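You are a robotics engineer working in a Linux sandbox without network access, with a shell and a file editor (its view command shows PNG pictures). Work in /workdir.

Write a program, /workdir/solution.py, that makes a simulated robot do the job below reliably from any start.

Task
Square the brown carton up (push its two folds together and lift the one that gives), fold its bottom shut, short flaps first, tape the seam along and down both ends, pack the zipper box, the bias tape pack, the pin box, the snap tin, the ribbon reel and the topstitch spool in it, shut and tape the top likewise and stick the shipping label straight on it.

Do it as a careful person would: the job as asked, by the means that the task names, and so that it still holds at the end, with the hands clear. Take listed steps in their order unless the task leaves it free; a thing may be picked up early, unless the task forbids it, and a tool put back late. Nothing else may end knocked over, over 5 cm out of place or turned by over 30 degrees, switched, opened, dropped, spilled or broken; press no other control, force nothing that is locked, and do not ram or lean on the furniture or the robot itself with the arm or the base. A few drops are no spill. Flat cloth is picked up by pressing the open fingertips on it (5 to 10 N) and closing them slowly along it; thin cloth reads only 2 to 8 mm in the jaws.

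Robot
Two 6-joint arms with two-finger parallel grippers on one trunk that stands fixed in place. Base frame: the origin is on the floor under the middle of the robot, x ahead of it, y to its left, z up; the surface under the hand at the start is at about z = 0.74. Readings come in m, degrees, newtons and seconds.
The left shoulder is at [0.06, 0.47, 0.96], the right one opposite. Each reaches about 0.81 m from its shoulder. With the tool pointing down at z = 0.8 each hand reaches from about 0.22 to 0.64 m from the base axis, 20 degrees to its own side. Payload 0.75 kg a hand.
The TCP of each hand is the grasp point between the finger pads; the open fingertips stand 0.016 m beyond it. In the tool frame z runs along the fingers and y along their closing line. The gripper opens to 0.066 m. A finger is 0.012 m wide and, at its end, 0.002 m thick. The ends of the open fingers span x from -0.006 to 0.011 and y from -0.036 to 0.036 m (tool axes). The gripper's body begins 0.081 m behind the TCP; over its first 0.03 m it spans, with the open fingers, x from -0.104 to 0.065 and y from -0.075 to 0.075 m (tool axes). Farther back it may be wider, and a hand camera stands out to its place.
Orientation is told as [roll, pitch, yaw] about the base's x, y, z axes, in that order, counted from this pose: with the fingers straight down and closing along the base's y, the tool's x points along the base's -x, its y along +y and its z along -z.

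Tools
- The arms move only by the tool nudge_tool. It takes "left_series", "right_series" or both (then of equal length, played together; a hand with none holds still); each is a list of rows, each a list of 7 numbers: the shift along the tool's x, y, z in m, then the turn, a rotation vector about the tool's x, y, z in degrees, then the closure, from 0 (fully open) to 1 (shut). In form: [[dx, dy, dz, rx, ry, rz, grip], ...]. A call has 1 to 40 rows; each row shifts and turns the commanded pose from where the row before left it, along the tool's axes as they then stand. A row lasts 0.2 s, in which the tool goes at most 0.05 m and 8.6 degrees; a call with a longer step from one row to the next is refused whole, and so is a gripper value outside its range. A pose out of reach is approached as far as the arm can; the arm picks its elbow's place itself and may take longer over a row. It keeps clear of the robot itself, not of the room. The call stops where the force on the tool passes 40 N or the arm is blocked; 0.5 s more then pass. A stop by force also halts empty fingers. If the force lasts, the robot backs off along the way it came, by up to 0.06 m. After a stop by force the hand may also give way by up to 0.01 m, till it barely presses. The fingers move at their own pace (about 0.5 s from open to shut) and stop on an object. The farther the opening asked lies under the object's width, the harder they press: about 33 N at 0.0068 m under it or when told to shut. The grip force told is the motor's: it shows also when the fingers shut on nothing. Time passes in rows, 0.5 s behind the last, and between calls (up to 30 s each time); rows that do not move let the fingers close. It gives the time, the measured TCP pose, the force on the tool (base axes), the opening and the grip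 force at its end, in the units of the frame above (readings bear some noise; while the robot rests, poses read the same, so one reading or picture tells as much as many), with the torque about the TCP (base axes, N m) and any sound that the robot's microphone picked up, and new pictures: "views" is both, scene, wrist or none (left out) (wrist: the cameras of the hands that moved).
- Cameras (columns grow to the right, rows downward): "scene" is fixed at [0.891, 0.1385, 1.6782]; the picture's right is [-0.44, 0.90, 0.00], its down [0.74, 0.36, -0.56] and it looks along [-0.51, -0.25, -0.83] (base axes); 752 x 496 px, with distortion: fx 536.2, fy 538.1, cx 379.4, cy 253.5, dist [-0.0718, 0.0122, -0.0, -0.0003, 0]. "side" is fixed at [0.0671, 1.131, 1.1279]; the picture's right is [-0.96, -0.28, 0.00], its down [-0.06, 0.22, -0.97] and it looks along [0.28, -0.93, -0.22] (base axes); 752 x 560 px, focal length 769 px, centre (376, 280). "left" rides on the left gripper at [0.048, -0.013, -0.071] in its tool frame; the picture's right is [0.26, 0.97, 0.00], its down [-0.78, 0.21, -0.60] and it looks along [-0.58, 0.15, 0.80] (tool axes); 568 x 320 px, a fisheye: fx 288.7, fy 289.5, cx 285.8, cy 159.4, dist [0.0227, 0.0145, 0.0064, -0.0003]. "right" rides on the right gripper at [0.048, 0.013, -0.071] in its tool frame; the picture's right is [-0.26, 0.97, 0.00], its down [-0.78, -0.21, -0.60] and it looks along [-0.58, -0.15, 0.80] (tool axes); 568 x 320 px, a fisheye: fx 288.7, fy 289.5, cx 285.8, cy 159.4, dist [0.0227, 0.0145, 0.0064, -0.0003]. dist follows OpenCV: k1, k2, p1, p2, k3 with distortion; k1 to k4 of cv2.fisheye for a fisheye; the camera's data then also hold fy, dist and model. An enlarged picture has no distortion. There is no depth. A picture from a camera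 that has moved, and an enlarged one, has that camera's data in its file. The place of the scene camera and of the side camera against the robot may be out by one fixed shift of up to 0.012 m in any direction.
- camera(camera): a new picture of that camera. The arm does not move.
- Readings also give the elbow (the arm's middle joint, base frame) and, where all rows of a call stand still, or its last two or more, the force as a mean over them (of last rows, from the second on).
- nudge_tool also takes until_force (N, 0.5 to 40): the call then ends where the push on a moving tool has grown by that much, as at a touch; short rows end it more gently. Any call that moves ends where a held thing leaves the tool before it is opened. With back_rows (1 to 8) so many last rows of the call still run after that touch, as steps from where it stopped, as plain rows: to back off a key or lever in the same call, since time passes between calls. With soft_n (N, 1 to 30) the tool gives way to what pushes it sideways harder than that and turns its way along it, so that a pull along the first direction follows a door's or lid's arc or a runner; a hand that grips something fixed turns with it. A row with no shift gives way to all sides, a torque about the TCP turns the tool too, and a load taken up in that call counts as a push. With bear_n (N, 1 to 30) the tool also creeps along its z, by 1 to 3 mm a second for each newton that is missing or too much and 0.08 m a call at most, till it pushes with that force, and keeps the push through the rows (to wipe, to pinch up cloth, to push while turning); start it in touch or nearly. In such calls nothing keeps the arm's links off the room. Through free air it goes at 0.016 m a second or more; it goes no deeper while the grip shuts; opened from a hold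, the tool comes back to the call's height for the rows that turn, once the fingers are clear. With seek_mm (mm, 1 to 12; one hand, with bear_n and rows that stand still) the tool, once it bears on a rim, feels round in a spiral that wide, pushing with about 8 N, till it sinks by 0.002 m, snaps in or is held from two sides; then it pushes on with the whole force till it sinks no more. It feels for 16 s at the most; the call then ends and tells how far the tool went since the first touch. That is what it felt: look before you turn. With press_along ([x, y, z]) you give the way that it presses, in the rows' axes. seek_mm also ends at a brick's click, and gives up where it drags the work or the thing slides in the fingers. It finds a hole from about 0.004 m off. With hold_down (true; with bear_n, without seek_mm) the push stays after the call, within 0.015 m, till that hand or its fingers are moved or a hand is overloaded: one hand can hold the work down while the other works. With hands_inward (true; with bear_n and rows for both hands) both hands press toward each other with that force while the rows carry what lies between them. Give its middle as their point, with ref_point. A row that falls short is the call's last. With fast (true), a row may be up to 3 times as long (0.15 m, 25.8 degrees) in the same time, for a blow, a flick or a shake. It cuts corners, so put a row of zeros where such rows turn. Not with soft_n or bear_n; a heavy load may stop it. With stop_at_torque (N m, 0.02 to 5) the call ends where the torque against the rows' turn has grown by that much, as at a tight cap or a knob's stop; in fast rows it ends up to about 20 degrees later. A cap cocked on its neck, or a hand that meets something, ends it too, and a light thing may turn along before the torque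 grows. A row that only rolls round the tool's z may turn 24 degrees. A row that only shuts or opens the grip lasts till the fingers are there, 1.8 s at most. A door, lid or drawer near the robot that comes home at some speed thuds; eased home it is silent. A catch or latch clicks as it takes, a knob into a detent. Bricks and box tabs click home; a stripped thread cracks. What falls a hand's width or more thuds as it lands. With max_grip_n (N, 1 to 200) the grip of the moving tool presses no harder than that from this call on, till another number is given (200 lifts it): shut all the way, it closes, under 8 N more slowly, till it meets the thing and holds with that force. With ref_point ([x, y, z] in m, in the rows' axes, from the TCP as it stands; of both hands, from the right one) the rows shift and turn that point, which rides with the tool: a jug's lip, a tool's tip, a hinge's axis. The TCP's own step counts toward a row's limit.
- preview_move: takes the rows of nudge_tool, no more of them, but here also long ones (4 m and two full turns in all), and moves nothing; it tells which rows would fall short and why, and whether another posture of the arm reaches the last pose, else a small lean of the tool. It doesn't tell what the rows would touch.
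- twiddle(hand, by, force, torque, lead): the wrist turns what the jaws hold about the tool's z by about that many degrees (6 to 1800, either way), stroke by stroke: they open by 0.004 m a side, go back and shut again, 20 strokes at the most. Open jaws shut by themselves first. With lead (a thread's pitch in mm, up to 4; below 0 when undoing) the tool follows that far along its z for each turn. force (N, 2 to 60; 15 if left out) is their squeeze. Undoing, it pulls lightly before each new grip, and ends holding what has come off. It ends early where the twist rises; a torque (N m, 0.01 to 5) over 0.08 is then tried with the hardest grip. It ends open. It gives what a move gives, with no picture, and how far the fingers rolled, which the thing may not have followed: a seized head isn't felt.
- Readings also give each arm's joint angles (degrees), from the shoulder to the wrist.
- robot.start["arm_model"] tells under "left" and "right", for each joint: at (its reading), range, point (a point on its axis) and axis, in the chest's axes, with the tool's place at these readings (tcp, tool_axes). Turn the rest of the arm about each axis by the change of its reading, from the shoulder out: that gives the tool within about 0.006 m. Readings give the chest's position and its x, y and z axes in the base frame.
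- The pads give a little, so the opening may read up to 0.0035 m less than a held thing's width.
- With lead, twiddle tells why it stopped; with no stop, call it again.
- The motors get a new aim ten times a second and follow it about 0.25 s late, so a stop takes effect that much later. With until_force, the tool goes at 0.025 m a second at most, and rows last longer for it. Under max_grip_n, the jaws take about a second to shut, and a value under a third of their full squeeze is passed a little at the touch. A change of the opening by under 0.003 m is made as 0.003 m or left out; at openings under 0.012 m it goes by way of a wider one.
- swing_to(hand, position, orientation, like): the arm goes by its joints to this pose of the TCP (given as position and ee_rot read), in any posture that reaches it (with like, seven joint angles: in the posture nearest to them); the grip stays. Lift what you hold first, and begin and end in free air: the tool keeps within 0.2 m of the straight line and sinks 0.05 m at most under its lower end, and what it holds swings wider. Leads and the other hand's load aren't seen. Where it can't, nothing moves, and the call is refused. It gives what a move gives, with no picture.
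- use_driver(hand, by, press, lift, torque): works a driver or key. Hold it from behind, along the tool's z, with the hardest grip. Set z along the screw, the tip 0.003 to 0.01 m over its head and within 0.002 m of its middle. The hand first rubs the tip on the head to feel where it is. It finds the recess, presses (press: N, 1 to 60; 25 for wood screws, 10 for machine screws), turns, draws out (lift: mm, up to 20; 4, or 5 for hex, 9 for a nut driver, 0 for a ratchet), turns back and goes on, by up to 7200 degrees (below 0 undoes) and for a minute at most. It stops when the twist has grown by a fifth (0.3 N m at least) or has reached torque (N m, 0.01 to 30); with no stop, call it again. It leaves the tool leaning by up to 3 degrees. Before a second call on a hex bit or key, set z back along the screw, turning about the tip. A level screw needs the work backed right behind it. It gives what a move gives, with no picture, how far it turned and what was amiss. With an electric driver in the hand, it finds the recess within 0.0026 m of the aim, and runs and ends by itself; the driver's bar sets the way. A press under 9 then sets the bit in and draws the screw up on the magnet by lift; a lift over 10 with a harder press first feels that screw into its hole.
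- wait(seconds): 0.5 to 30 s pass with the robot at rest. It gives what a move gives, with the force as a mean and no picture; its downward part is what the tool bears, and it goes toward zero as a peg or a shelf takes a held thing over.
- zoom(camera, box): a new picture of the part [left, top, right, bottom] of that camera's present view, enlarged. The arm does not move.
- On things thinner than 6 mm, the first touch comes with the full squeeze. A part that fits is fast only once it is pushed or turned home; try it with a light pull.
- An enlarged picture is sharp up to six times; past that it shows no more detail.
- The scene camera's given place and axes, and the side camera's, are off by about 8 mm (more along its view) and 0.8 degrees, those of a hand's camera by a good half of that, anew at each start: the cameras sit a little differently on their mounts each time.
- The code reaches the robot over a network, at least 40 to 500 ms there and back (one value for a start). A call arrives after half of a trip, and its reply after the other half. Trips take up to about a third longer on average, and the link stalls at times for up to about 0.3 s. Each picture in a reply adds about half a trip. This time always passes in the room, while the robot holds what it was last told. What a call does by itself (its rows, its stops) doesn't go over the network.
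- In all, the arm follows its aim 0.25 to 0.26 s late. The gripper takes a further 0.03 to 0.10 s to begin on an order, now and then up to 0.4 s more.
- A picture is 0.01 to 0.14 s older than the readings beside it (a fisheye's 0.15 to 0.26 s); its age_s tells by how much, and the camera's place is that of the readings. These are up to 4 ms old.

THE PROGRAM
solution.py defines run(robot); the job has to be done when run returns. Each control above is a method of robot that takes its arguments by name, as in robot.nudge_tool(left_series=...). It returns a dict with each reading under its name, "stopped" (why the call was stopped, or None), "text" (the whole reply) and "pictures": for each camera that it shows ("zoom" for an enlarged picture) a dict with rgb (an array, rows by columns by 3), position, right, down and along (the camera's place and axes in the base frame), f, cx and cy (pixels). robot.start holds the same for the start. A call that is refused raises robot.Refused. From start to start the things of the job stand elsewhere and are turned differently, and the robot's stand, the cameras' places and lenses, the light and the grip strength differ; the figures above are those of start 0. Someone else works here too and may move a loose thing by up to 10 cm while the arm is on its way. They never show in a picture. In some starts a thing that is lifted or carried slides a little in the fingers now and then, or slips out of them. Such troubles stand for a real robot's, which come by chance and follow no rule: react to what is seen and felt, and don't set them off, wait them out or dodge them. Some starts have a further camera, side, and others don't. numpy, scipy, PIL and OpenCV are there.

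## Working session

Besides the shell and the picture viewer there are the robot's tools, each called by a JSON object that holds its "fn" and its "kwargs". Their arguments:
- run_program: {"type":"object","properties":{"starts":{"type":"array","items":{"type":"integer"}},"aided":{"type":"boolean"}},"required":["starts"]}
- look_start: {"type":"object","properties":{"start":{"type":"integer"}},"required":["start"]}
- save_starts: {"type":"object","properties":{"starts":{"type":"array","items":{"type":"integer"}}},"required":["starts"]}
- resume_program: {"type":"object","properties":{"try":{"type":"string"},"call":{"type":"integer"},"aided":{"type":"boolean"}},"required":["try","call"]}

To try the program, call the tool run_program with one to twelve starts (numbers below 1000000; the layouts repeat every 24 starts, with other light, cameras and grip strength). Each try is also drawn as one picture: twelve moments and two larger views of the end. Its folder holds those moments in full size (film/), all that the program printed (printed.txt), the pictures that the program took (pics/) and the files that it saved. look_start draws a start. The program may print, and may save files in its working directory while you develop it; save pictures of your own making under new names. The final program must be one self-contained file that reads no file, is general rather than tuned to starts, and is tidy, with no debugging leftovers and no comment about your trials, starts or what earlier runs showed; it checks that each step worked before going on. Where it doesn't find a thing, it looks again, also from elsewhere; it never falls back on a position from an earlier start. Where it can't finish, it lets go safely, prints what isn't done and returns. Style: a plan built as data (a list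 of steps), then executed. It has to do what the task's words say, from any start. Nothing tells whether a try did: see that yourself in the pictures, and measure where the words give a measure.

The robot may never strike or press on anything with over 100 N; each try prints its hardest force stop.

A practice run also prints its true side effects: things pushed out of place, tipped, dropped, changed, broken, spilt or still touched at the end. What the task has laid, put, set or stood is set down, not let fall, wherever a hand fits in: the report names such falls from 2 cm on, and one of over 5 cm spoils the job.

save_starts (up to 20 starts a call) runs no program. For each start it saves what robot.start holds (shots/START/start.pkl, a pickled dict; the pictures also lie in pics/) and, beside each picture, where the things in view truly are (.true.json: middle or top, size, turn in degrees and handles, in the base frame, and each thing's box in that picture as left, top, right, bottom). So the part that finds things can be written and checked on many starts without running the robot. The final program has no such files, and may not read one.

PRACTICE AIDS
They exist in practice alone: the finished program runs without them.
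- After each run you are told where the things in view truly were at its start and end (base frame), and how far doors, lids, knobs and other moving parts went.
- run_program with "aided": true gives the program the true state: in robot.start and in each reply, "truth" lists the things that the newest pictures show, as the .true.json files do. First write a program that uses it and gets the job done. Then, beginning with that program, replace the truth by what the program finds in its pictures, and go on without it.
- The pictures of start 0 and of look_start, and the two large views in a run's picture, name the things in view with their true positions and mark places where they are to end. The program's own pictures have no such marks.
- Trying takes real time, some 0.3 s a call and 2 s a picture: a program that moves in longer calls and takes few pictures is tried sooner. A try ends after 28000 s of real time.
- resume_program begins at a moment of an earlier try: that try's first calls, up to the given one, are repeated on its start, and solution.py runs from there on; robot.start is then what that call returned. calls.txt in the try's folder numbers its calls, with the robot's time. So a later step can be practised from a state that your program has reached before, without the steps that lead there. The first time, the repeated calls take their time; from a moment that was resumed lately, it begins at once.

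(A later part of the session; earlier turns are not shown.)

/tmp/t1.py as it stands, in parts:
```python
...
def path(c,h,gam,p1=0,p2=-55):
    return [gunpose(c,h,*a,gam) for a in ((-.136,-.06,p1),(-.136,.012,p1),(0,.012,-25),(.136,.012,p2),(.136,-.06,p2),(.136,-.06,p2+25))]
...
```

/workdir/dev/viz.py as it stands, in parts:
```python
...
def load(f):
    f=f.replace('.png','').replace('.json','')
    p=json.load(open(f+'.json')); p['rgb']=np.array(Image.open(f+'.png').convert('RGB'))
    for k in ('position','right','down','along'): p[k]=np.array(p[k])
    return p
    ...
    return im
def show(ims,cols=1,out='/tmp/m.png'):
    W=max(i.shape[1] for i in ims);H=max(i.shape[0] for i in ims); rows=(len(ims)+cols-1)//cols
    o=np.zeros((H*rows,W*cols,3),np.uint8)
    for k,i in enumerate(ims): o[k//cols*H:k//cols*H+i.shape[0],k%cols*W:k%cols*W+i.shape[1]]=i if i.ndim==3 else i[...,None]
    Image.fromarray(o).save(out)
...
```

```bash
cd /workdir; cat > dev/L <<'E'
#!/bin/bash
# dev/L RUN [from] [to]
cat /workdir/runs/$1*/log.txt | sed -n "/== ${2:-}/,/== ${3:-zzz}/p" | sed 's/gun([^)]*)//; s/(the readings are.*//' | cut -c1-${W:-140}
E
chmod +x dev/L; dev/L 071; dev/L 070_start10 stand_up take_gun
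```

```text
== square_up [] call 85 t=148
   [92] T carton(500,-179,742 yaw -105.0 tilt 0)  bb=0 bt=0 fb=0 lb=0 lt=0 lw=2
   [99] T carton(494,-184,742 yaw -105.0 tilt 0)  bb=0 bt=0 fb=0 lb=0 lt=0 lw=2
      touch left 0.008 0.0109 1
      touch left 0.005 0.0104 1
      height 0.007 landed 0.0013
[108]landed l p=388,-149,753 e=3,-4,9 r=-1,-1,0 F=-4,7,6 w=0
[108] r p=381,-450,882 e=-1,0,-1 r=0,0,0 F=0,0,1 w=66
   [108] T carton(497,-188,742 yaw -105.0 tilt 0)   bb=0 fb=0 lb=0 lt=0 lw=2
   [112] T carton(498,-190,742 yaw -105.0 tilt 0)   bb=0 fb=0 lb=0 lt=0 lw=2 rb=0 rw=2
      touch right 0.008 0.0058 2
      touch right 0.005 0.0018 4
      touch right 0.002 0.0014 11
      touch right -0.001 0.0010 20
      touch right -0.004 0.0006 27
[121]lifted l p=395,-155,761 e=10,-10,27 r=-2,-1,0 F=-7,11,20 w=0
[121] r p=399,-429,796 e=-1,-9,-8 r=-1,0,-1 F=3,-12,-9 w=66
   [121] T carton(499,-186,751 yaw -106.0 tilt 4)  bb=0 fb=0 lb=0 lw=2 rb=0 rw=2
   [127] T carton(488,-176,742 yaw -104.0 tilt 0)  bb=0 bt=0 fb=0 lb=0 lt=0 lw=2 rb=0 rw=2
      touch left 0.008 0.0088 2
      touch left 0.005 0.0058 2
      touch left 0.002 0.0026 2
      touch left -0.001 0.0010 3
      touch left -0.004 0.0009 5
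      height 0.005 landed 0.0027
[140]landed l p=383,-144,745 e=5,-5,11 r=-1,-1,0 F=-2,5,6 w=0
[140] r p=383,-444,883 e=-1,0,-2 r=0,0,0 F=-1,0,1 w=66
   [140] T carton(511,-195,742 yaw -108.0 tilt 0)   bb=0 bt=0 fb=0 lb=0 lw=2
   [144] T carton(511,-195,742 yaw -109.0 tilt 0)   bb=0 bt=0 fb=0 lb=-1 lw=2 rb=0 rw=2
      touch right 0.008 0.0071 2
      touch right 0.005 0.0046 2
      touch right 0.002 0.0017 2
      touch right -0.001 0.0012 14
      touch right -0.004 0.0008 20
[153]lifted l p=386,-147,745 e=7,-8,20 r=-2,-1,-1 F=-3,3,11 w=0
[153] r p=397,-418,800 e=0,-1,-4 r=0,0,0 F=3,-2,-5 w=66
   [153] T carton(512,-194,742 yaw -108.0 tilt 0)  bb=0 fb=0 lb=-1 lw=15 rb=0 rw=15
   [159] T carton(513,-193,742 yaw -108.0 tilt 0)  bb=0 bt=0 fb=0 lb=-1 lw=7 rb=0 rw=7
   [166] T carton(505,-191,742 yaw -104.0 tilt 0)  bb=0 bt=0 fb=0 lb=-1 lt=0 lw=2
   [173] T carton(494,-190,742 yaw -104.0 tilt 0)  bb=0 bt=0 fb=0 lb=-1 lt=0 lw=2
      touch left 0.008 0.0092 2
      touch left 0.005 0.0046 2
      touch left 0.002 0.0008 3
      touch left -0.001 0.0008 5
      touch left -0.004 0.0008 5
      height 0.009 landed 0.0035
[187]landed l p=384,-159,746 e=-1,-6,12 r=-1,-1,0 F=-4,5,8 w=0
[187] r p=387,-458,881 e=-1,0,-2 r=0,0,0 F=-1,0,0 w=66
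   [187] T carton(511,-204,742 yaw -108.0 tilt 0)   bb=0 bt=0 fb=0 lb=0 lw=4
   [191] T carton(512,-205,742 yaw -108.0 tilt 0)   bb=0 bt=0 fb=0 lb=0 lw=4 rb=0 rw=4
      touch right 0.008 0.0074 2
      touch right 0.005 0.0049 3
      touch right 0.002 0.0017 7
      touch right -0.001 0.0013 13
      touch right -0.004 0.0008 23
[200]lifted l p=385,-161,745 e=1,-8,21 r=-1,-2,-1 F=-3,0,16 w=0
[200] r p=402,-428,799 e=0,2,-4 r=0,0,0 F=3,-1,-4 w=66
   [200] T carton(512,-205,742 yaw -108.0 tilt 0)  bb=0 fb=0 lb=0 rb=0 rt=0 rw=16
   [206] T carton(473,-187,742 yaw -118.0 tilt 0)  bb=0 bt=0 fb=0 lb=0 lt=0 lw=2 rb=0 rt=0 rw=2
   [213] T carton(532,-207,742 yaw -119.0 tilt 0)  bb=0 bt=0 fb=0 lb=0 lw=2
   [220] T carton(488,-183,742 yaw -104.0 tilt 0)  bb=0 bt=0 fb=0 lb=0 lt=0 lw=2
      touch left 0.008 0.0089 1
      touch left 0.005 0.0044 2
      touch left 0.002 0.0037 2
      touch left -0.001 0.0012 3
      touch left -0.004 0.0011 4
      height 0.007 landed 0.0035
[234]landed l p=381,-150,746 e=3,-4,12 r=-1,-1,0 F=-3,7,10 w=0
[234] r p=383,-451,883 e=-1,0,-2 r=0,0,0 F=-1,0,1 w=66
   [234] T carton(509,-198,742 yaw -111.0 tilt 0)   bb=0 bt=0 fb=0 lb=0 lw=2
   [238] T carton(511,-201,742 yaw -111.0 tilt 0)   bb=0 bt=0 fb=0 lb=0 lw=3 rb=0 rw=3
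      touch right 0.008 0.0077 2
      touch right 0.005 0.0044 2
      touch right 0.002 0.0018 4
      touch right -0.001 0.0012 14
      touch right -0.004 0.0007 23
[247]lifted l p=384,-155,745 e=6,-9,20 r=-2,-1,0 F=-4,5,12 w=0
[247] r p=389,-418,801 e=-1,1,-3 r=0,0,0 F=2,-2,-4 w=66
   [247] T carton(511,-202,742 yaw -111.0 tilt 0)  bb=0 fb=0 lb=0 rb=0 rt=0 rw=16
   [253] T carton(502,-179,742 yaw -124.0 tilt 0)  bb=0 bt=0 fb=1 lb=-1 lw=2 rb=0 rt=0 rw=2
   [260] T carton(538,-184,742 yaw -113.0 tilt 0)  bb=0 bt=0 fb=1 lb=-1 lw=2
   [267] T carton(515,-170,742 yaw -103.0 tilt 0)  bb=0 bt=0 fb=1 lb=-1 lw=2
   [274] T carton(496,-191,742 yaw -103.0 tilt 0)  bb=0 bt=0 fb=1 lb=-1 lw=2
      touch left 0.008 0.0051 2
      touch left 0.005 0.0014 2
      touch left 0.002 0.0021 1
      touch left -0.001 0.0002 4
      touch left -0.004 0.0001 6
      height 0.004 landed 0.0040
[288]landed l p=385,-163,746 e=-1,-7,12 r=-2,-1,0 F=-1,0,6 w=0
[288] r p=395,-461,883 e=-1,0,-2 r=0,0,0 F=0,2,1 w=66
   [288] T carton(513,-202,742 yaw -108.0 tilt 0)   bb=0 bt=0 fb=0 lb=0 lw=3
   [292] T carton(514,-202,742 yaw -108.0 tilt 0)   bb=0 bt=0 fb=0 lb=0 lw=4 rb=0 rw=4
      touch right 0.008 0.0098 3
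      touch right 0.005 0.0062 2
      touch right 0.002 0.0028 2
      touch right -0.001 0.0016 8
      touch right -0.004 0.0010 19
[301]lifted l p=385,-163,745 e=-1,-7,21 r=-2,-1,-1 F=-1,-1,13 w=0
[301] r p=401,-427,803 e=-3,-1,-1 r=1,1,0 F=3,-1,-3 w=66
   [301] T carton(514,-202,742 yaw -108.0 tilt 0)  bb=0 fb=0 lb=0 lw=16 rb=0 rw=16
   NOTE 304 heard: thud
   [307] T carton(498,-159,742 yaw -120.0 tilt 0)  bb=0 bt=0 fb=0 lb=-2 lt=0 lw=2 rb=0 rt=0 rw=2
   [314] T carton(548,-170,742 yaw -117.0 tilt 0)  bb=0 bt=0 fb=0 lb=-2 lw=2
   [321] T carton(513,-153,742 yaw -102.0 tilt 0)  bb=0 fb=0 lb=-2 lt=0 lw=2
   [328] T carton(499,-191,742 yaw -105.0 tilt 0)  bb=0 bt=0 fb=0 lb=-2 lw=2
   [335] T carton(491,-186,742 yaw -104.0 tilt 0)  bb=0 bt=0 fb=0 lb=-2 lt=0 lw=2
      touch left 0.008 0.0106 2
      touch left 0.005 0.0078 2
      touch left 0.002 0.0041 1
      touch left -0.001 0.0016 1
      touch left -0.004 0.0010 5
      height 0.01 landed 0.0034
[349]landed l p=384,-154,746 e=3,-5,11 r=-1,0,0 F=-4,7,9 w=0
[349] r p=383,-454,882 e=-1,0,-1 r=0,0,0 F=-1,0,2 w=66
   [349] T carton(513,-200,742 yaw -110.0 tilt 0)   bb=0 bt=0 fb=0 lb=0 lw=2
   [353] T carton(515,-203,742 yaw -110.0 tilt 0)   bb=0 bt=0 fb=0 lb=-1 lw=2 rb=0 rw=2
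      touch right 0.008 0.0093 2
      touch right 0.005 0.0066 2
      touch right 0.002 0.0032 2
      touch right -0.001 0.0018 8
      touch right -0.004 0.0013 18
[362]lifted l p=388,-159,745 e=6,-10,20 r=-2,-1,0 F=-4,5,13 w=0
[362] r p=397,-424,803 e=0,0,-1 r=0,0,0 F=3,0,-5 w=66
   [362] T carton(515,-204,742 yaw -110.0 tilt 0)  bb=0 fb=0 lb=-1 rb=0 rt=0 rw=16
[369]inside l p=386,-154,745 e=6,-5,25 r=-2,-2,0 F=-5,14,17 w=0
[369] r p=396,-422,780 e=-1,-1,-2 r=0,0,0 F=1,-4,6 w=66
   [369] T carton(514,-202,742 yaw -111.0 tilt 0)  bb=0 fb=0 lb=-2 rb=0 rt=0 rw=2
[372]far l p=388,-156,745 e=7,-7,25 r=-2,-2,0 F=-2,6,14 w=0
[372] r p=464,-149,861 e=0,0,-1 r=0,0,0 F=-3,-2,1 w=66
   [372] T carton(515,-204,742 yaw -111.0 tilt 0)  bb=0 fb=0 ft=1 lb=-2 lt=0 lw=2 rb=0
   [378] T carton(493,-179,742 yaw -119.0 tilt 0)  bb=0 bt=0 fb=1 lb=-1 lt=0 lw=2 rb=0 rw=2
[383]inside l p=402,-125,746 e=6,-11,27 r=-2,-2,-1 F=-4,8,16 w=0
[383] r p=342,-382,780 e=1,0,-1 r=0,0,0 F=-2,0,3 w=66
   [383] T carton(511,-213,742 yaw -126.0 tilt 0)  bb=0 bt=0 fb=0 lb=0 lt=0 lw=2
[386]far l p=402,-126,746 e=6,-12,27 r=-2,-2,-1 F=-4,5,16 w=0
[386] r p=477,-138,861 e=1,-1,-1 r=0,0,0 F=-2,-2,2 w=66
   [386] T carton(511,-214,742 yaw -126.0 tilt 0)  bb=0 fb=0 ft=0 lb=0 lt=0 lw=2
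   [392] T carton(511,-214,742 yaw -126.0 tilt 0)  bb=0 bt=0 fb=0 lb=0 lw=2
[397]inside l p=430,-150,750 e=7,-12,30 r=-3,-2,0 F=-6,8,16 w=0
[397] r p=337,-397,782 e=2,-1,0 r=0,0,-1 F=-2,0,3 w=66
   [397] T carton(526,-247,742 yaw -132.0 tilt 0)  bb=0 bt=0 fb=0 lb=0 lt=0 lw=2
[400]far l p=430,-151,750 e=7,-13,30 r=-3,-2,0 F=-5,6,15 w=0
[400] r p=502,-172,863 e=2,-2,1 r=0,0,0 F=-3,-2,2 w=66
   [400] T carton(526,-248,742 yaw -132.0 tilt 0)  bb=0 fb=0 ft=0 lb=0 lt=0 lw=2
   [406] T carton(526,-247,742 yaw -132.0 tilt 0)  bb=0 bt=0 fb=0 lb=0 lw=2 rb=0
Traceback (most recent call last):
  File "/workdir/dev/harness.py", line 89, in drive_
    try: getattr(j,name)(*args)
         ~~~~~~~~~~~~~~~^^^^^^^
  File "/workdir/dev/job.py", line 391, in square_up
    raise Setback('the carton is not squared up')
core.Setback: the carton is not squared up
== stand_up [] call 166 t=297
   [170] T carton(520,-99,742 yaw -120.0 tilt 0)  bb=0 fb=0 lb=0 lw=62 rb=1 rw=62
[175]flaps l p=427,36,841 e=0,0,0 r=0,0,0 F=-2,3,1 w=66
[175] r p=306,-177,844 e=0,0,0 r=0,0,0 F=0,-1,0 w=66
   [175] T carton(520,-99,742 yaw -120.0 tilt 0)  bb=0 fb=0 lb=0 lw=62 rb=1 rw=62
[178]pinched l p=476,2,835 e=-2,-5,-1 r=1,0,-1 F=-4,2,1 w=3
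[178] r p=359,-203,840 e=3,1,4 r=1,-2,0 F=3,4,1 w=3
   [178] T carton(507,-143,746 yaw -124.0 tilt 4)  bb=0 fb=4 lb=2 lw=92 rb=-8 rw=92
== fold_short_flaps [] call 182 t=327
   [186] T carton(365,-176,876 yaw -47.0 tilt 90)  bb=0 fb=1 lb=-4 lw=85 rb=0 rw=85
   carton open 429,-117,740 -47.0 
== crease_short_flaps [] call 190 t=349
   [194] T carton(364,-169,876 yaw -5.0 tilt 90)  bb=0 fb=-1 ft=0 lb=4 lw=49 rb=1
   carton short folded 372,-82,740 -5.0 
[199]shut l p=304,235,1035 e=-1,2,-1 r=0,0,0 F=1,-2,1 w=66
[199] r p=500,-81,922 e=8,0,32 r=2,-3,0 F=-4,-4,17 w=22
   [199] T carton(375,-160,883 yaw -9.0 tilt 88)  bb=-1 bt=5 fb=-1 rb=4 rt=0 rw=54
[205]shut l p=304,235,1035 e=-1,2,-1 r=0,0,0 F=1,-1,-1 w=66
[205] r p=262,-54,920 e=8,6,30 r=3,-4,1 F=3,4,22 w=22
   [205] T carton(376,-175,886 yaw -6.0 tilt 93)  bb=-1 fb=-7 ft=1 lb=18 lt=0 lw=59
== fold_long_flaps [0] call 207 t=382
   [211] T carton(387,-186,876 yaw -8.0 tilt 90)  bb=-1 fb=-1 lb=6 lt=0 lw=61 rb=0
   carton creased 399,-100,740 -8.0 
[217]pinched l p=489,-58,985 e=3,4,-3 r=0,0,0 F=-6,6,-2 w=0
[217] r p=387,-222,972 e=2,2,5 r=1,-1,1 F=4,4,4 w=2
   [217] T carton(375,-205,876 yaw -46.0 tilt 89)  bb=-1 fb=0 lb=6 lw=70 rb=0 rw=70
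   [226] T carton(446,-190,876 yaw -35.0 tilt 90)  bb=0 fb=-1 ft=-1 lb=3 lt=0 lw=39
   carton both held 496,-119,740 -35.0 
   [233] T carton(521,-201,876 yaw -21.0 tilt 90)  bb=0 fb=0 ft=0 lb=3 lt=0 lw=53
   carton held 552,-120,740 -21.0 
== take_gun [] call 233 t=422
```

```bash
cd /workdir; W=150 dev/L 070_start23 stand_up
```

```text
== stand_up [] call 89 t=139
   [93] T carton(528,-43,742 yaw -94.0 tilt 0)  bb=0 fb=0 lb=-1 lw=76 rb=1 rw=76
[98]flaps l p=389,65,843 e=0,0,0 r=0,0,0 F=-1,3,1 w=66
[98] r p=372,-178,844 e=0,0,0 r=0,0,0 F=-1,0,1 w=66
   [98] T carton(528,-43,742 yaw -94.0 tilt 0)  bb=0 fb=0 lb=-1 lw=76 rb=1 rw=76
[101]pinched l p=449,67,834 e=3,6,-1 r=0,0,1 F=0,6,0 w=3
[101] r p=431,-187,834 e=2,-5,-1 r=1,0,-1 F=2,-1,5 w=4
   [101] T carton(531,-68,744 yaw -95.0 tilt 2)  bb=0 fb=2 lb=4 lw=93 rb=-1 rw=93
== fold_short_flaps [] call 105 t=168
   [109] T carton(361,-202,876 yaw -46.0 tilt 90)  bb=0 fb=1 lb=-2 lw=89 rb=0 rw=89
   carton open 424,-142,740 -46.0 
== crease_short_flaps [] call 113 t=190
   [117] T carton(355,-196,876 yaw -47.0 tilt 90)  bb=-1 fb=-1 lb=56 lw=87 rb=60 rw=87
   carton short folded 419,-137,740 -47.0 
[122]shut l p=304,236,1036 e=-1,2,-1 r=0,0,0 F=2,-2,1 w=66
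[122] r p=510,-210,888 e=2,5,-2 r=0,0,1 F=-5,-1,7 w=23
   [122] T carton(358,-193,880 yaw -46.0 tilt 90)  bb=0 bt=3 fb=-2 rb=155 rt=0 rw=86
   STOP 127 stopped in row 6 (right hand): the held thing left the tool; the commanded pose is now the measured one
[128]shut l p=304,237,1037 e=-1,3,0 r=0,0,0 F=1,0,1 w=66
[128] r p=346,-40,889 e=0,0,0 r=0,0,0 F=-1,-4,2 w=32
   [128] T carton(353,-191,876 yaw -46.0 tilt 90)  bb=-1 bt=1 fb=-1 lb=151 lt=0 lw=87
== fold_long_flaps [0] call 130 t=223
   [134] T carton(350,-188,876 yaw -46.0 tilt 90)  bb=-1 fb=-1 lb=99 lw=87 rb=86 rw=87
   carton creased 413,-128,740 -46.0 
[140]pinched l p=485,-63,989 e=0,-1,1 r=0,0,0 F=-5,5,-1 w=0
[140] r p=386,-221,969 e=1,3,2 r=1,0,1 F=-4,-1,0 w=3
   [140] T carton(371,-208,877 yaw -45.0 tilt 90)  bb=0 fb=0 lb=85 lw=87 rb=86 rw=87
   [149] T carton(373,-211,876 yaw -44.0 tilt 90)  bb=90 fb=90 lb=90 lw=88 rb=90 rw=88
   carton both held 433,-148,740 -44.0 
   [156] T carton(369,-214,876 yaw -44.0 tilt 90)  bb=90 fb=89 lb=90 lt=0 lw=87 rb=90
   carton held 429,-151,740 -44.0 
== take_gun [] call 156 t=263
   gun [0.506, -0.496, 0.769] 10.0 0
[164]over gun l p=407,-126,937 e=3,-5,32 r=-3,-3,-1 F=-1,3,17 w=66
[164] r p=460,-521,809 e=0,0,0 r=0,0,0 F=1,0,2 w=66
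   [164] T carton(369,-214,876 yaw -44.0 tilt 90)   bb=90 fb=89 lb=90 lw=87 rb=90
== tape_seam [] call 169 t=296
      gun: roller 540,-264,891 in tool 202,27,-8 turn 0,6,-2 w -64,-76,8 phi 42
   NOTE 175 heard: rip
   [176] dab 0.110 -0.022 lag 0.012: read 122,-8,-34 true 140,-8,-57
   [178] dab 0.107 -0.022 lag 0.013: read 120,-7,-34 true 141,-8,-60
   NOTE 181 heard: rip
   [182] dab 0.105 -0.007 lag 0.013: read 118,-7,-19 true 142,-4,-49
   NOTE 185 heard: rip
   [186] dab 0.103 0.008 lag 0.013: read 116,-7,-4 true 141,0,-39
   NOTE 189 heard: rip
   [190] dab 0.101 0.018 lag 0.014: read 115,-8,6 true 140,2,-30
   NOTE 192 heard: rip
   NOTE 193 heard: rip
   [196] half: read 30,-11,-3 true 80,-4,12
   NOTE 197 heard: rip, rip
   NOTE 199 heard: rip, rip, rip, rip
   [200] end: read -125,-13,-2 true -137,-5,-8
   [203] dab -0.094 0.000 lag 0.011: read -105,-11,-9 true -135,-5,-36
   NOTE 204 heard: snap, rip
   [205] dab -0.090 0.000 lag 0.012: read -102,-11,-9 true -136,-5,-39
   NOTE 206 heard: rip
   [207] dab -0.087 0.000 lag 0.012: read -99,-11,-10 true -135,-7,-42
   [211] dab -0.084 -0.014 lag 0.012: read -96,-11,-23 true -136,-8,-59
   [215] dab -0.081 -0.028 lag 0.013: read -94,-11,-38 true -136,-6,-75
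   [219] dab -0.079 -0.042 lag 0.013: read -92,-10,-51 true -135,-8,-90
   NOTE 221 heard: snap
== return_gun [] call 222 t=374
   gun [0.52, -0.492, 0.769] 13.0 0
== turn_over [] call 231 t=404
   [236] T carton(370,-213,876 yaw -44.0 tilt 90)  bb=90 fb=89 lb=90 lw=87 rb=90 rw=87
   carton taped 430,-150,740 -44.0 
[241]before l p=394,10,776 e=0,0,0 r=0,0,0 F=-3,4,2 w=50
[241] r p=562,-196,826 e=3,-4,-2 r=0,0,0 F=6,0,-2 w=0
   [241] T carton(355,-192,877 yaw -46.0 tilt 90)  bt=0 lt=3 lw=87 rb=90 rt=0 rw=87
[244]in l p=430,-24,770 e=-3,3,-7 r=1,1,0 F=-10,14,2 w=50
[244] r p=565,-204,829 e=11,-17,1 r=0,0,-2 F=12,-9,0 w=0
   [244] T carton(360,-190,878 yaw -50.0 tilt 88)  bt=0 lt=34 lw=87 rb=90 rt=1 rw=87
[246]pinch l p=433,-22,768 e=1,6,-9 r=1,0,0 F=-6,12,0 w=4
[246] r p=566,-204,832 e=12,-17,4 r=0,-1,-2 F=9,-8,-1 w=0
   [246] T carton(357,-192,891 yaw -50.0 tilt 95)  bt=1 lt=31 lw=87 rb=90 rt=1 rw=87
[257]lying l p=443,-9,916 e=0,0,0 r=0,0,0 F=-3,2,2 w=40
[257] r p=307,-276,1075 e=-1,0,3 r=0,0,0 F=2,1,0 w=66
   [257] T carton(369,-194,742 yaw -51.0 tilt 0)  bb=90 bt=0 ft=1 lb=90 lt=11 lw=87
[260]pinch l p=442,-63,915 e=1,-1,-1 r=0,0,0 F=-3,2,1 w=3
[260] r p=307,-276,1075 e=-1,0,4 r=0,0,0 F=2,0,0 w=66
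   [260] T carton(368,-192,744 yaw -51.0 tilt 1)  bb=90 bt=0 ft=1 lb=90 lt=11 lw=87
   STOP 262 stopped in row 1 (left hand): the force on the tool passed its limit at 40 N 
== spread_long_flaps [] call 263 t=467
   [267] T carton(458,-97,793 yaw -34.0 tilt 90)  bb=90 bt=1 ft=1 lt=12 lw=87 rt=1
   carton open 409,-169,740 -34.0 
   [275] T carton(455,-99,793 yaw -34.0 tilt 90)  bt=-48 ft=-50 lb=89 lt=12 lw=87 rt=1
   carton spread 406,-171,740 -34.0 
== pack ['ribbon reel'] call 276 t=492
   item ribbon reel 467,267,754 off 0,0,0 yaw 104.0 tilt 0
   item ribbon reel 337,132,754 off 2,3,0 yaw -173.0 tilt 0
   [304] T carton(457,-98,792 yaw -34.0 tilt 90)  bt=-48 ft=-50 lt=12 lw=87 rt=1 rw=87
   carton packing 408,-170,740 -34.0 rib(-1,44,17 t0)
== pack ['bias tape pack'] call 304 t=542
   item bias tape pack 366,609,751 off 6,-1,0 yaw -179.0 tilt 0
   item bias tape pack 337,129,751 off 2,2,0 yaw -123.0 tilt 0
Traceback (most recent call last):
  File "/workdir/dev/job.py", line 198, in pick
    self.rig.move(**{side: [(place + Z * 0.035 - R[:, 2] * 0.01, R, closure(grasp[3])), (place, R)]},
    ~~~~~~~~~~~~~^^^^^^^^^^^^^^^^^^^^^^^^^^^^^^^^^^^^^^^^^^^^^^^^^^^^^^^^^^^^^^^^^^^^^^^^^^^^^^^^^^^^
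  File "/workdir/dev/core.py", line 199, in move
    self.add_rows(rows, {side: self.arms[side].command(*between(starts[side], ends[side], step / count))
                               ~~~~~~~~~~~~~~~~~~~~~~~^^^^^^^^^^^^^^^^^^^^^^^^^^^^^^^^^^^^^^^^^^^^^^^^^^
  File "/workdir/dev/core.py", line 148, in command
    q = self.solve(p, R, self.goal_q)
  File "/workdir/dev/core.py", line 144, in solve
    raise Setback(f'the {self.side} arm does not reach {np.round(p, 3)}')
core.Setback: the right arm does not reach [0.347 0.144 0.809]
```

View /workdir/runs/070_start23/film.png

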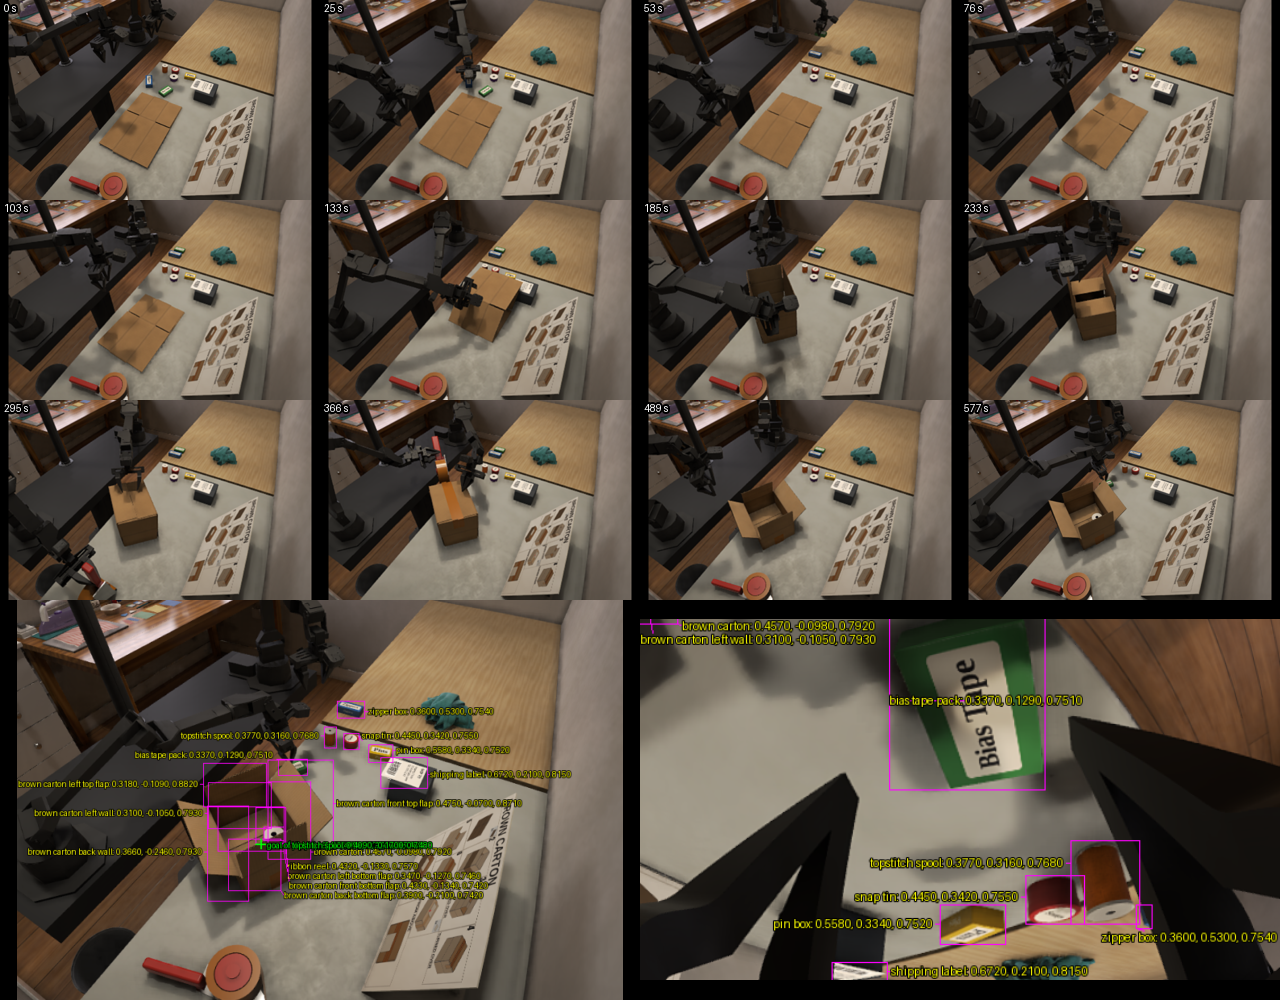

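```bash
cd /workdir; cat > dev/pk.py <<'E'
"""python3 dev/pk.py COLS WIDTH run/lookN[:cams] ..."""
import sys,pickle,cv2,glob,numpy as np
cols,w=int(sys.argv[1]),int(sys.argv[2]); ims=[]
for a in sys.argv[3:]:
    a,_,cams=a.partition(':'); r,n=a.split('/'); d=pickle.load(open(glob.glob(f'/workdir/runs/{r}*/look{int(n):04d}.pkl')[0],'rb'))
    for c,p in d['pics'].items():
        if cams and c not in cams.split(','): continue
        im=cv2.imdecode(p['rgb'],1)[:,:,::-1]; h=int(w*.6); s=min(w/im.shape[1],h/im.shape[0]); im=cv2.resize(im,None,fx=s,fy=s,interpolation=cv2.INTER_AREA)
        t=np.zeros((h,w,3),np.uint8); t[:im.shape[0],:im.shape[1]]=im[:h,:w]; cv2.putText(t,f'{n} {c}',(4,14),0,.45,(0,255,255),1); ims.append(t)
while len(ims)%cols: ims.append(ims[0]*0)
cv2.imwrite('/tmp/m.png',np.vstack([np.hstack(ims[i:i+cols]) for i in range(0,len(ims),cols)]))
E
ls runs/070_start23 | tr '\n' ' '; python3 dev/pk.py 3 600 070_start23/236 070_start23/257 070_start23/190 070_start23/196:scene,left 070_start23/219
```

```text
calls.txt film film.png log.txt look0003.pkl look0006.pkl look0009.pkl look0016.pkl look0028.pkl look0040.pkl look0047.pkl look0054.pkl look0061.pkl look0065.pkl look0071.pkl look0075.pkl look0081.pkl look0084.pkl look0089.pkl look0093.pkl look0098.pkl look0101.pkl look0109.pkl look0117.pkl look0122.pkl look0128.pkl look0134.pkl look0140.pkl look0149.pkl look0156.pkl look0159.pkl look0164.pkl look0173.pkl look0176.pkl look0178.pkl look0182.pkl look0186.pkl look0190.pkl look0196.pkl look0200.pkl look0203.pkl look0205.pkl look0207.pkl look0211.pkl look0215.pkl look0219.pkl look0231.pkl look0236.pkl look0241.pkl look0244.pkl look0246.pkl look0257.pkl look0260.pkl look0267.pkl look0275.pkl look0280.pkl look0293.pkl look0304.pkl look0308.pkl look0321.pkl pics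 printed.txt s105.pkl s11.pkl s113.pkl s130.pkl s156.pkl s169.pkl s222.pkl s231.pkl s263.pkl s276.pkl s304.pkl s36.pkl s54.pkl s89.pkl solution.py 
```

View /tmp/m.png

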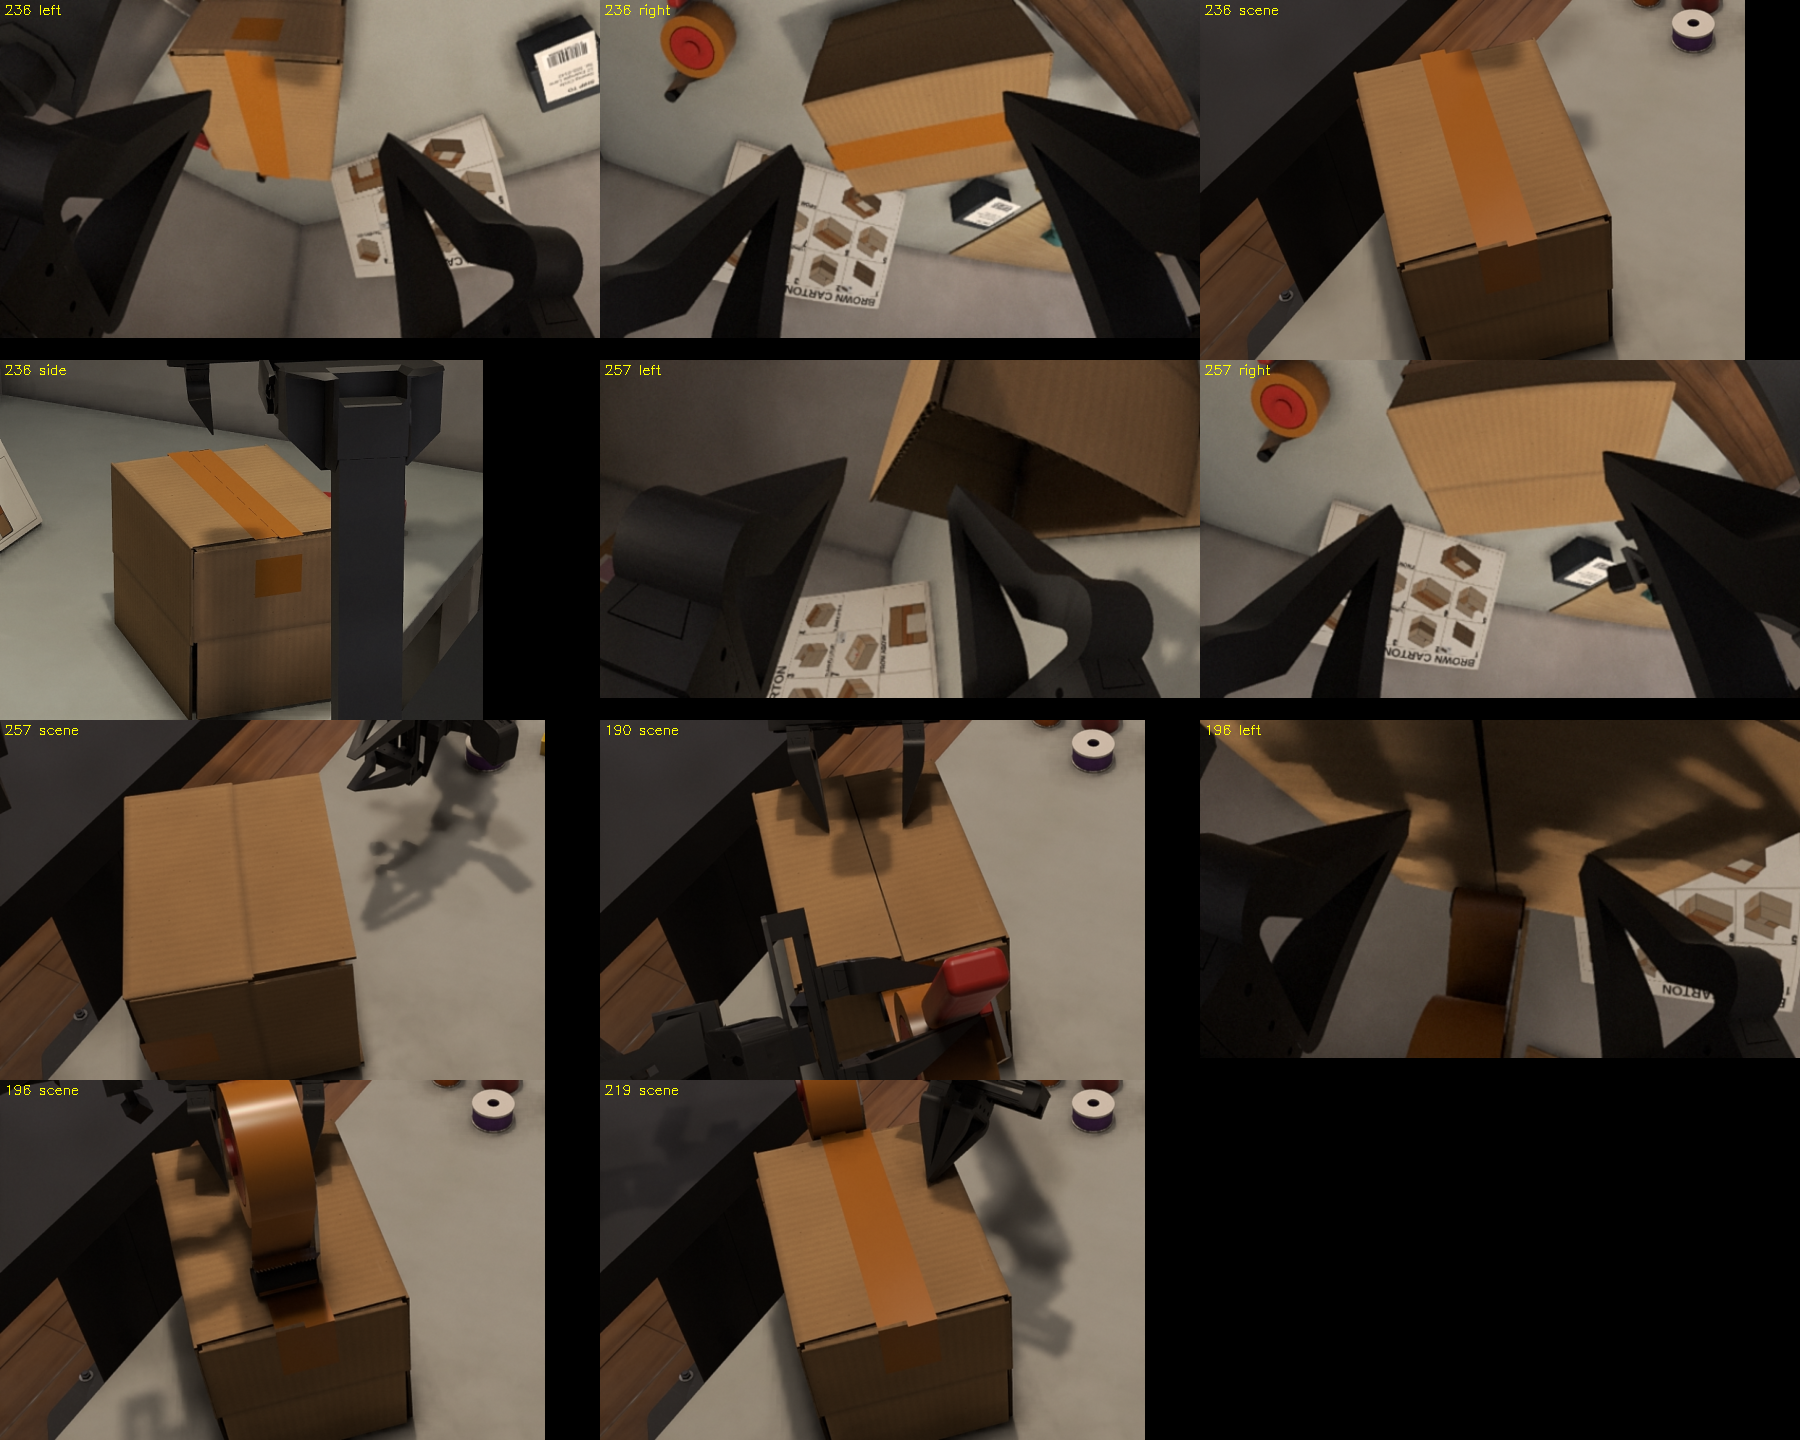

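```bash
cd /workdir; W=150 dev/L 070_start6 clear_table | head -30; W=150 dev/L 070_start16 clear_table line_up
```

```text
== clear_table [] call 11 t=10
   item topstitch spool 364,25,768 off 0,0,0 yaw -103.0 tilt 0
   item zipper box 307,157,754 off 0,0,0 yaw -79.0 tilt 0
   item bias tape pack 447,-3,751 off 0,0,0 yaw -88.0 tilt 0
   item pin box 341,-79,752 off 0,0,0 yaw -105.0 tilt 0
   item ribbon reel 588,-80,754 off 0,0,0 yaw -69.0 tilt 0
   item ribbon reel 593,-78,754 off 258,-145,0 yaw -73.0 tilt 0
Traceback (most recent call last):
  File "/workdir/dev/harness.py", line 87, in drive_
    try: getattr(j,name)(*args)
         ~~~~~~~~~~~~~~~^^^^^^^
  File "/workdir/dev/job.py", line 237, in clear_table
    self.shift('left', name, self.spare_spots.pop(0))
    ~~~~~~~~~~^^^^^^^^^^^^^^^^^^^^^^^^^^^^^^^^^^^^^^^
  File "/workdir/dev/job.py", line 214, in shift
    held, arm = self.pick(side, name), self.rig.arms[side]
                ~~~~~~~~~^^^^^^^^^^^^
  File "/workdir/dev/job.py", line 183, in pick
    raise Setback(f'the {name} is out of reach')
core.Setback: the ribbon reel is out of reach
== clear_table [] call 11 t=10
   item bias tape pack 389,175,751 off 0,0,0 yaw -91.0 tilt 0
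   item ribbon reel 502,46,754 off 0,0,0 yaw 25.0 tilt 0
   item topstitch spool 629,62,768 off 0,0,0 yaw 169.0 tilt 0
== line_up [] call 48 t=85
```

```bash
cd /workdir; ls runs/070_start6 | tr '\n' ' '; sed -n 60,72p runs/070_start6/calls.txt | cut -c1-200; sed -n 14,22p runs/070_start16/calls.txt | cut -c1-200; python3 dev/pk.py 2 700 070_start6/65 070_start16/16
```

```text
calls.txt film film.png log.txt look0003.pkl look0006.pkl look0009.pkl look0016.pkl look0028.pkl look0040.pkl look0052.pkl look0064.pkl look0077.pkl pics printed.txt s11.pkl solution.py 60 106.8 s nudge_tool
61 110.5 s nudge_tool
62 111.6 s nudge_tool
63 111.8 s camera
64 112.1 s zoom
65 113.9 s nudge_tool
66 121.0 s nudge_tool
67 123.0 s nudge_tool
68 125.1 s nudge_tool
69 127.0 s nudge_tool
70 128.1 s nudge_tool
71 129.6 s nudge_tool
72 131.5 s nudge_tool
14 17.1 s nudge_tool
15 17.2 s camera
16 17.5 s zoom
17 19.2 s nudge_tool
18 24.1 s nudge_tool
19 25.8 s nudge_tool
20 29.3 s nudge_tool
21 31.1 s nudge_tool
22 32.2 s nudge_toolTraceback (most recent call last):
  File "/workdir/dev/pk.py", line 5, in <module>
    a,_,cams=a.partition(':'); r,n=a.split('/'); d=pickle.load(open(glob.glob(f'/workdir/runs/{r}*/look{int(n):04d}.pkl')[0],'rb'))
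                                                                    ~~~~~~~~~~~~~~~~~~~~~~~~~~~~~~~~~~~~~~~~~~~~~~~~~~~~~^^^
IndexError: list index out of range
```

```bash
cd /workdir; python3 dev/pk.py 2 700 070_start6/64 070_start16/16; python3 - <<'E'
import pickle,sys
sys.path.insert(0,'/workdir/dev')
from harness import *
d=pickle.load(open('/workdir/runs/070_start6/look0064.pkl','rb')); a=d['arms']['right']; print(a['p'],a['R'],a['q'])
E
```

```text
[ 0.568 -0.096  0.833] [[-0.724 -0.601  0.34 ]
 [-0.545  0.8    0.252]
 [-0.423 -0.003 -0.906]] [36.4 48.5 61.   0.1 45.6 -0.7]
```

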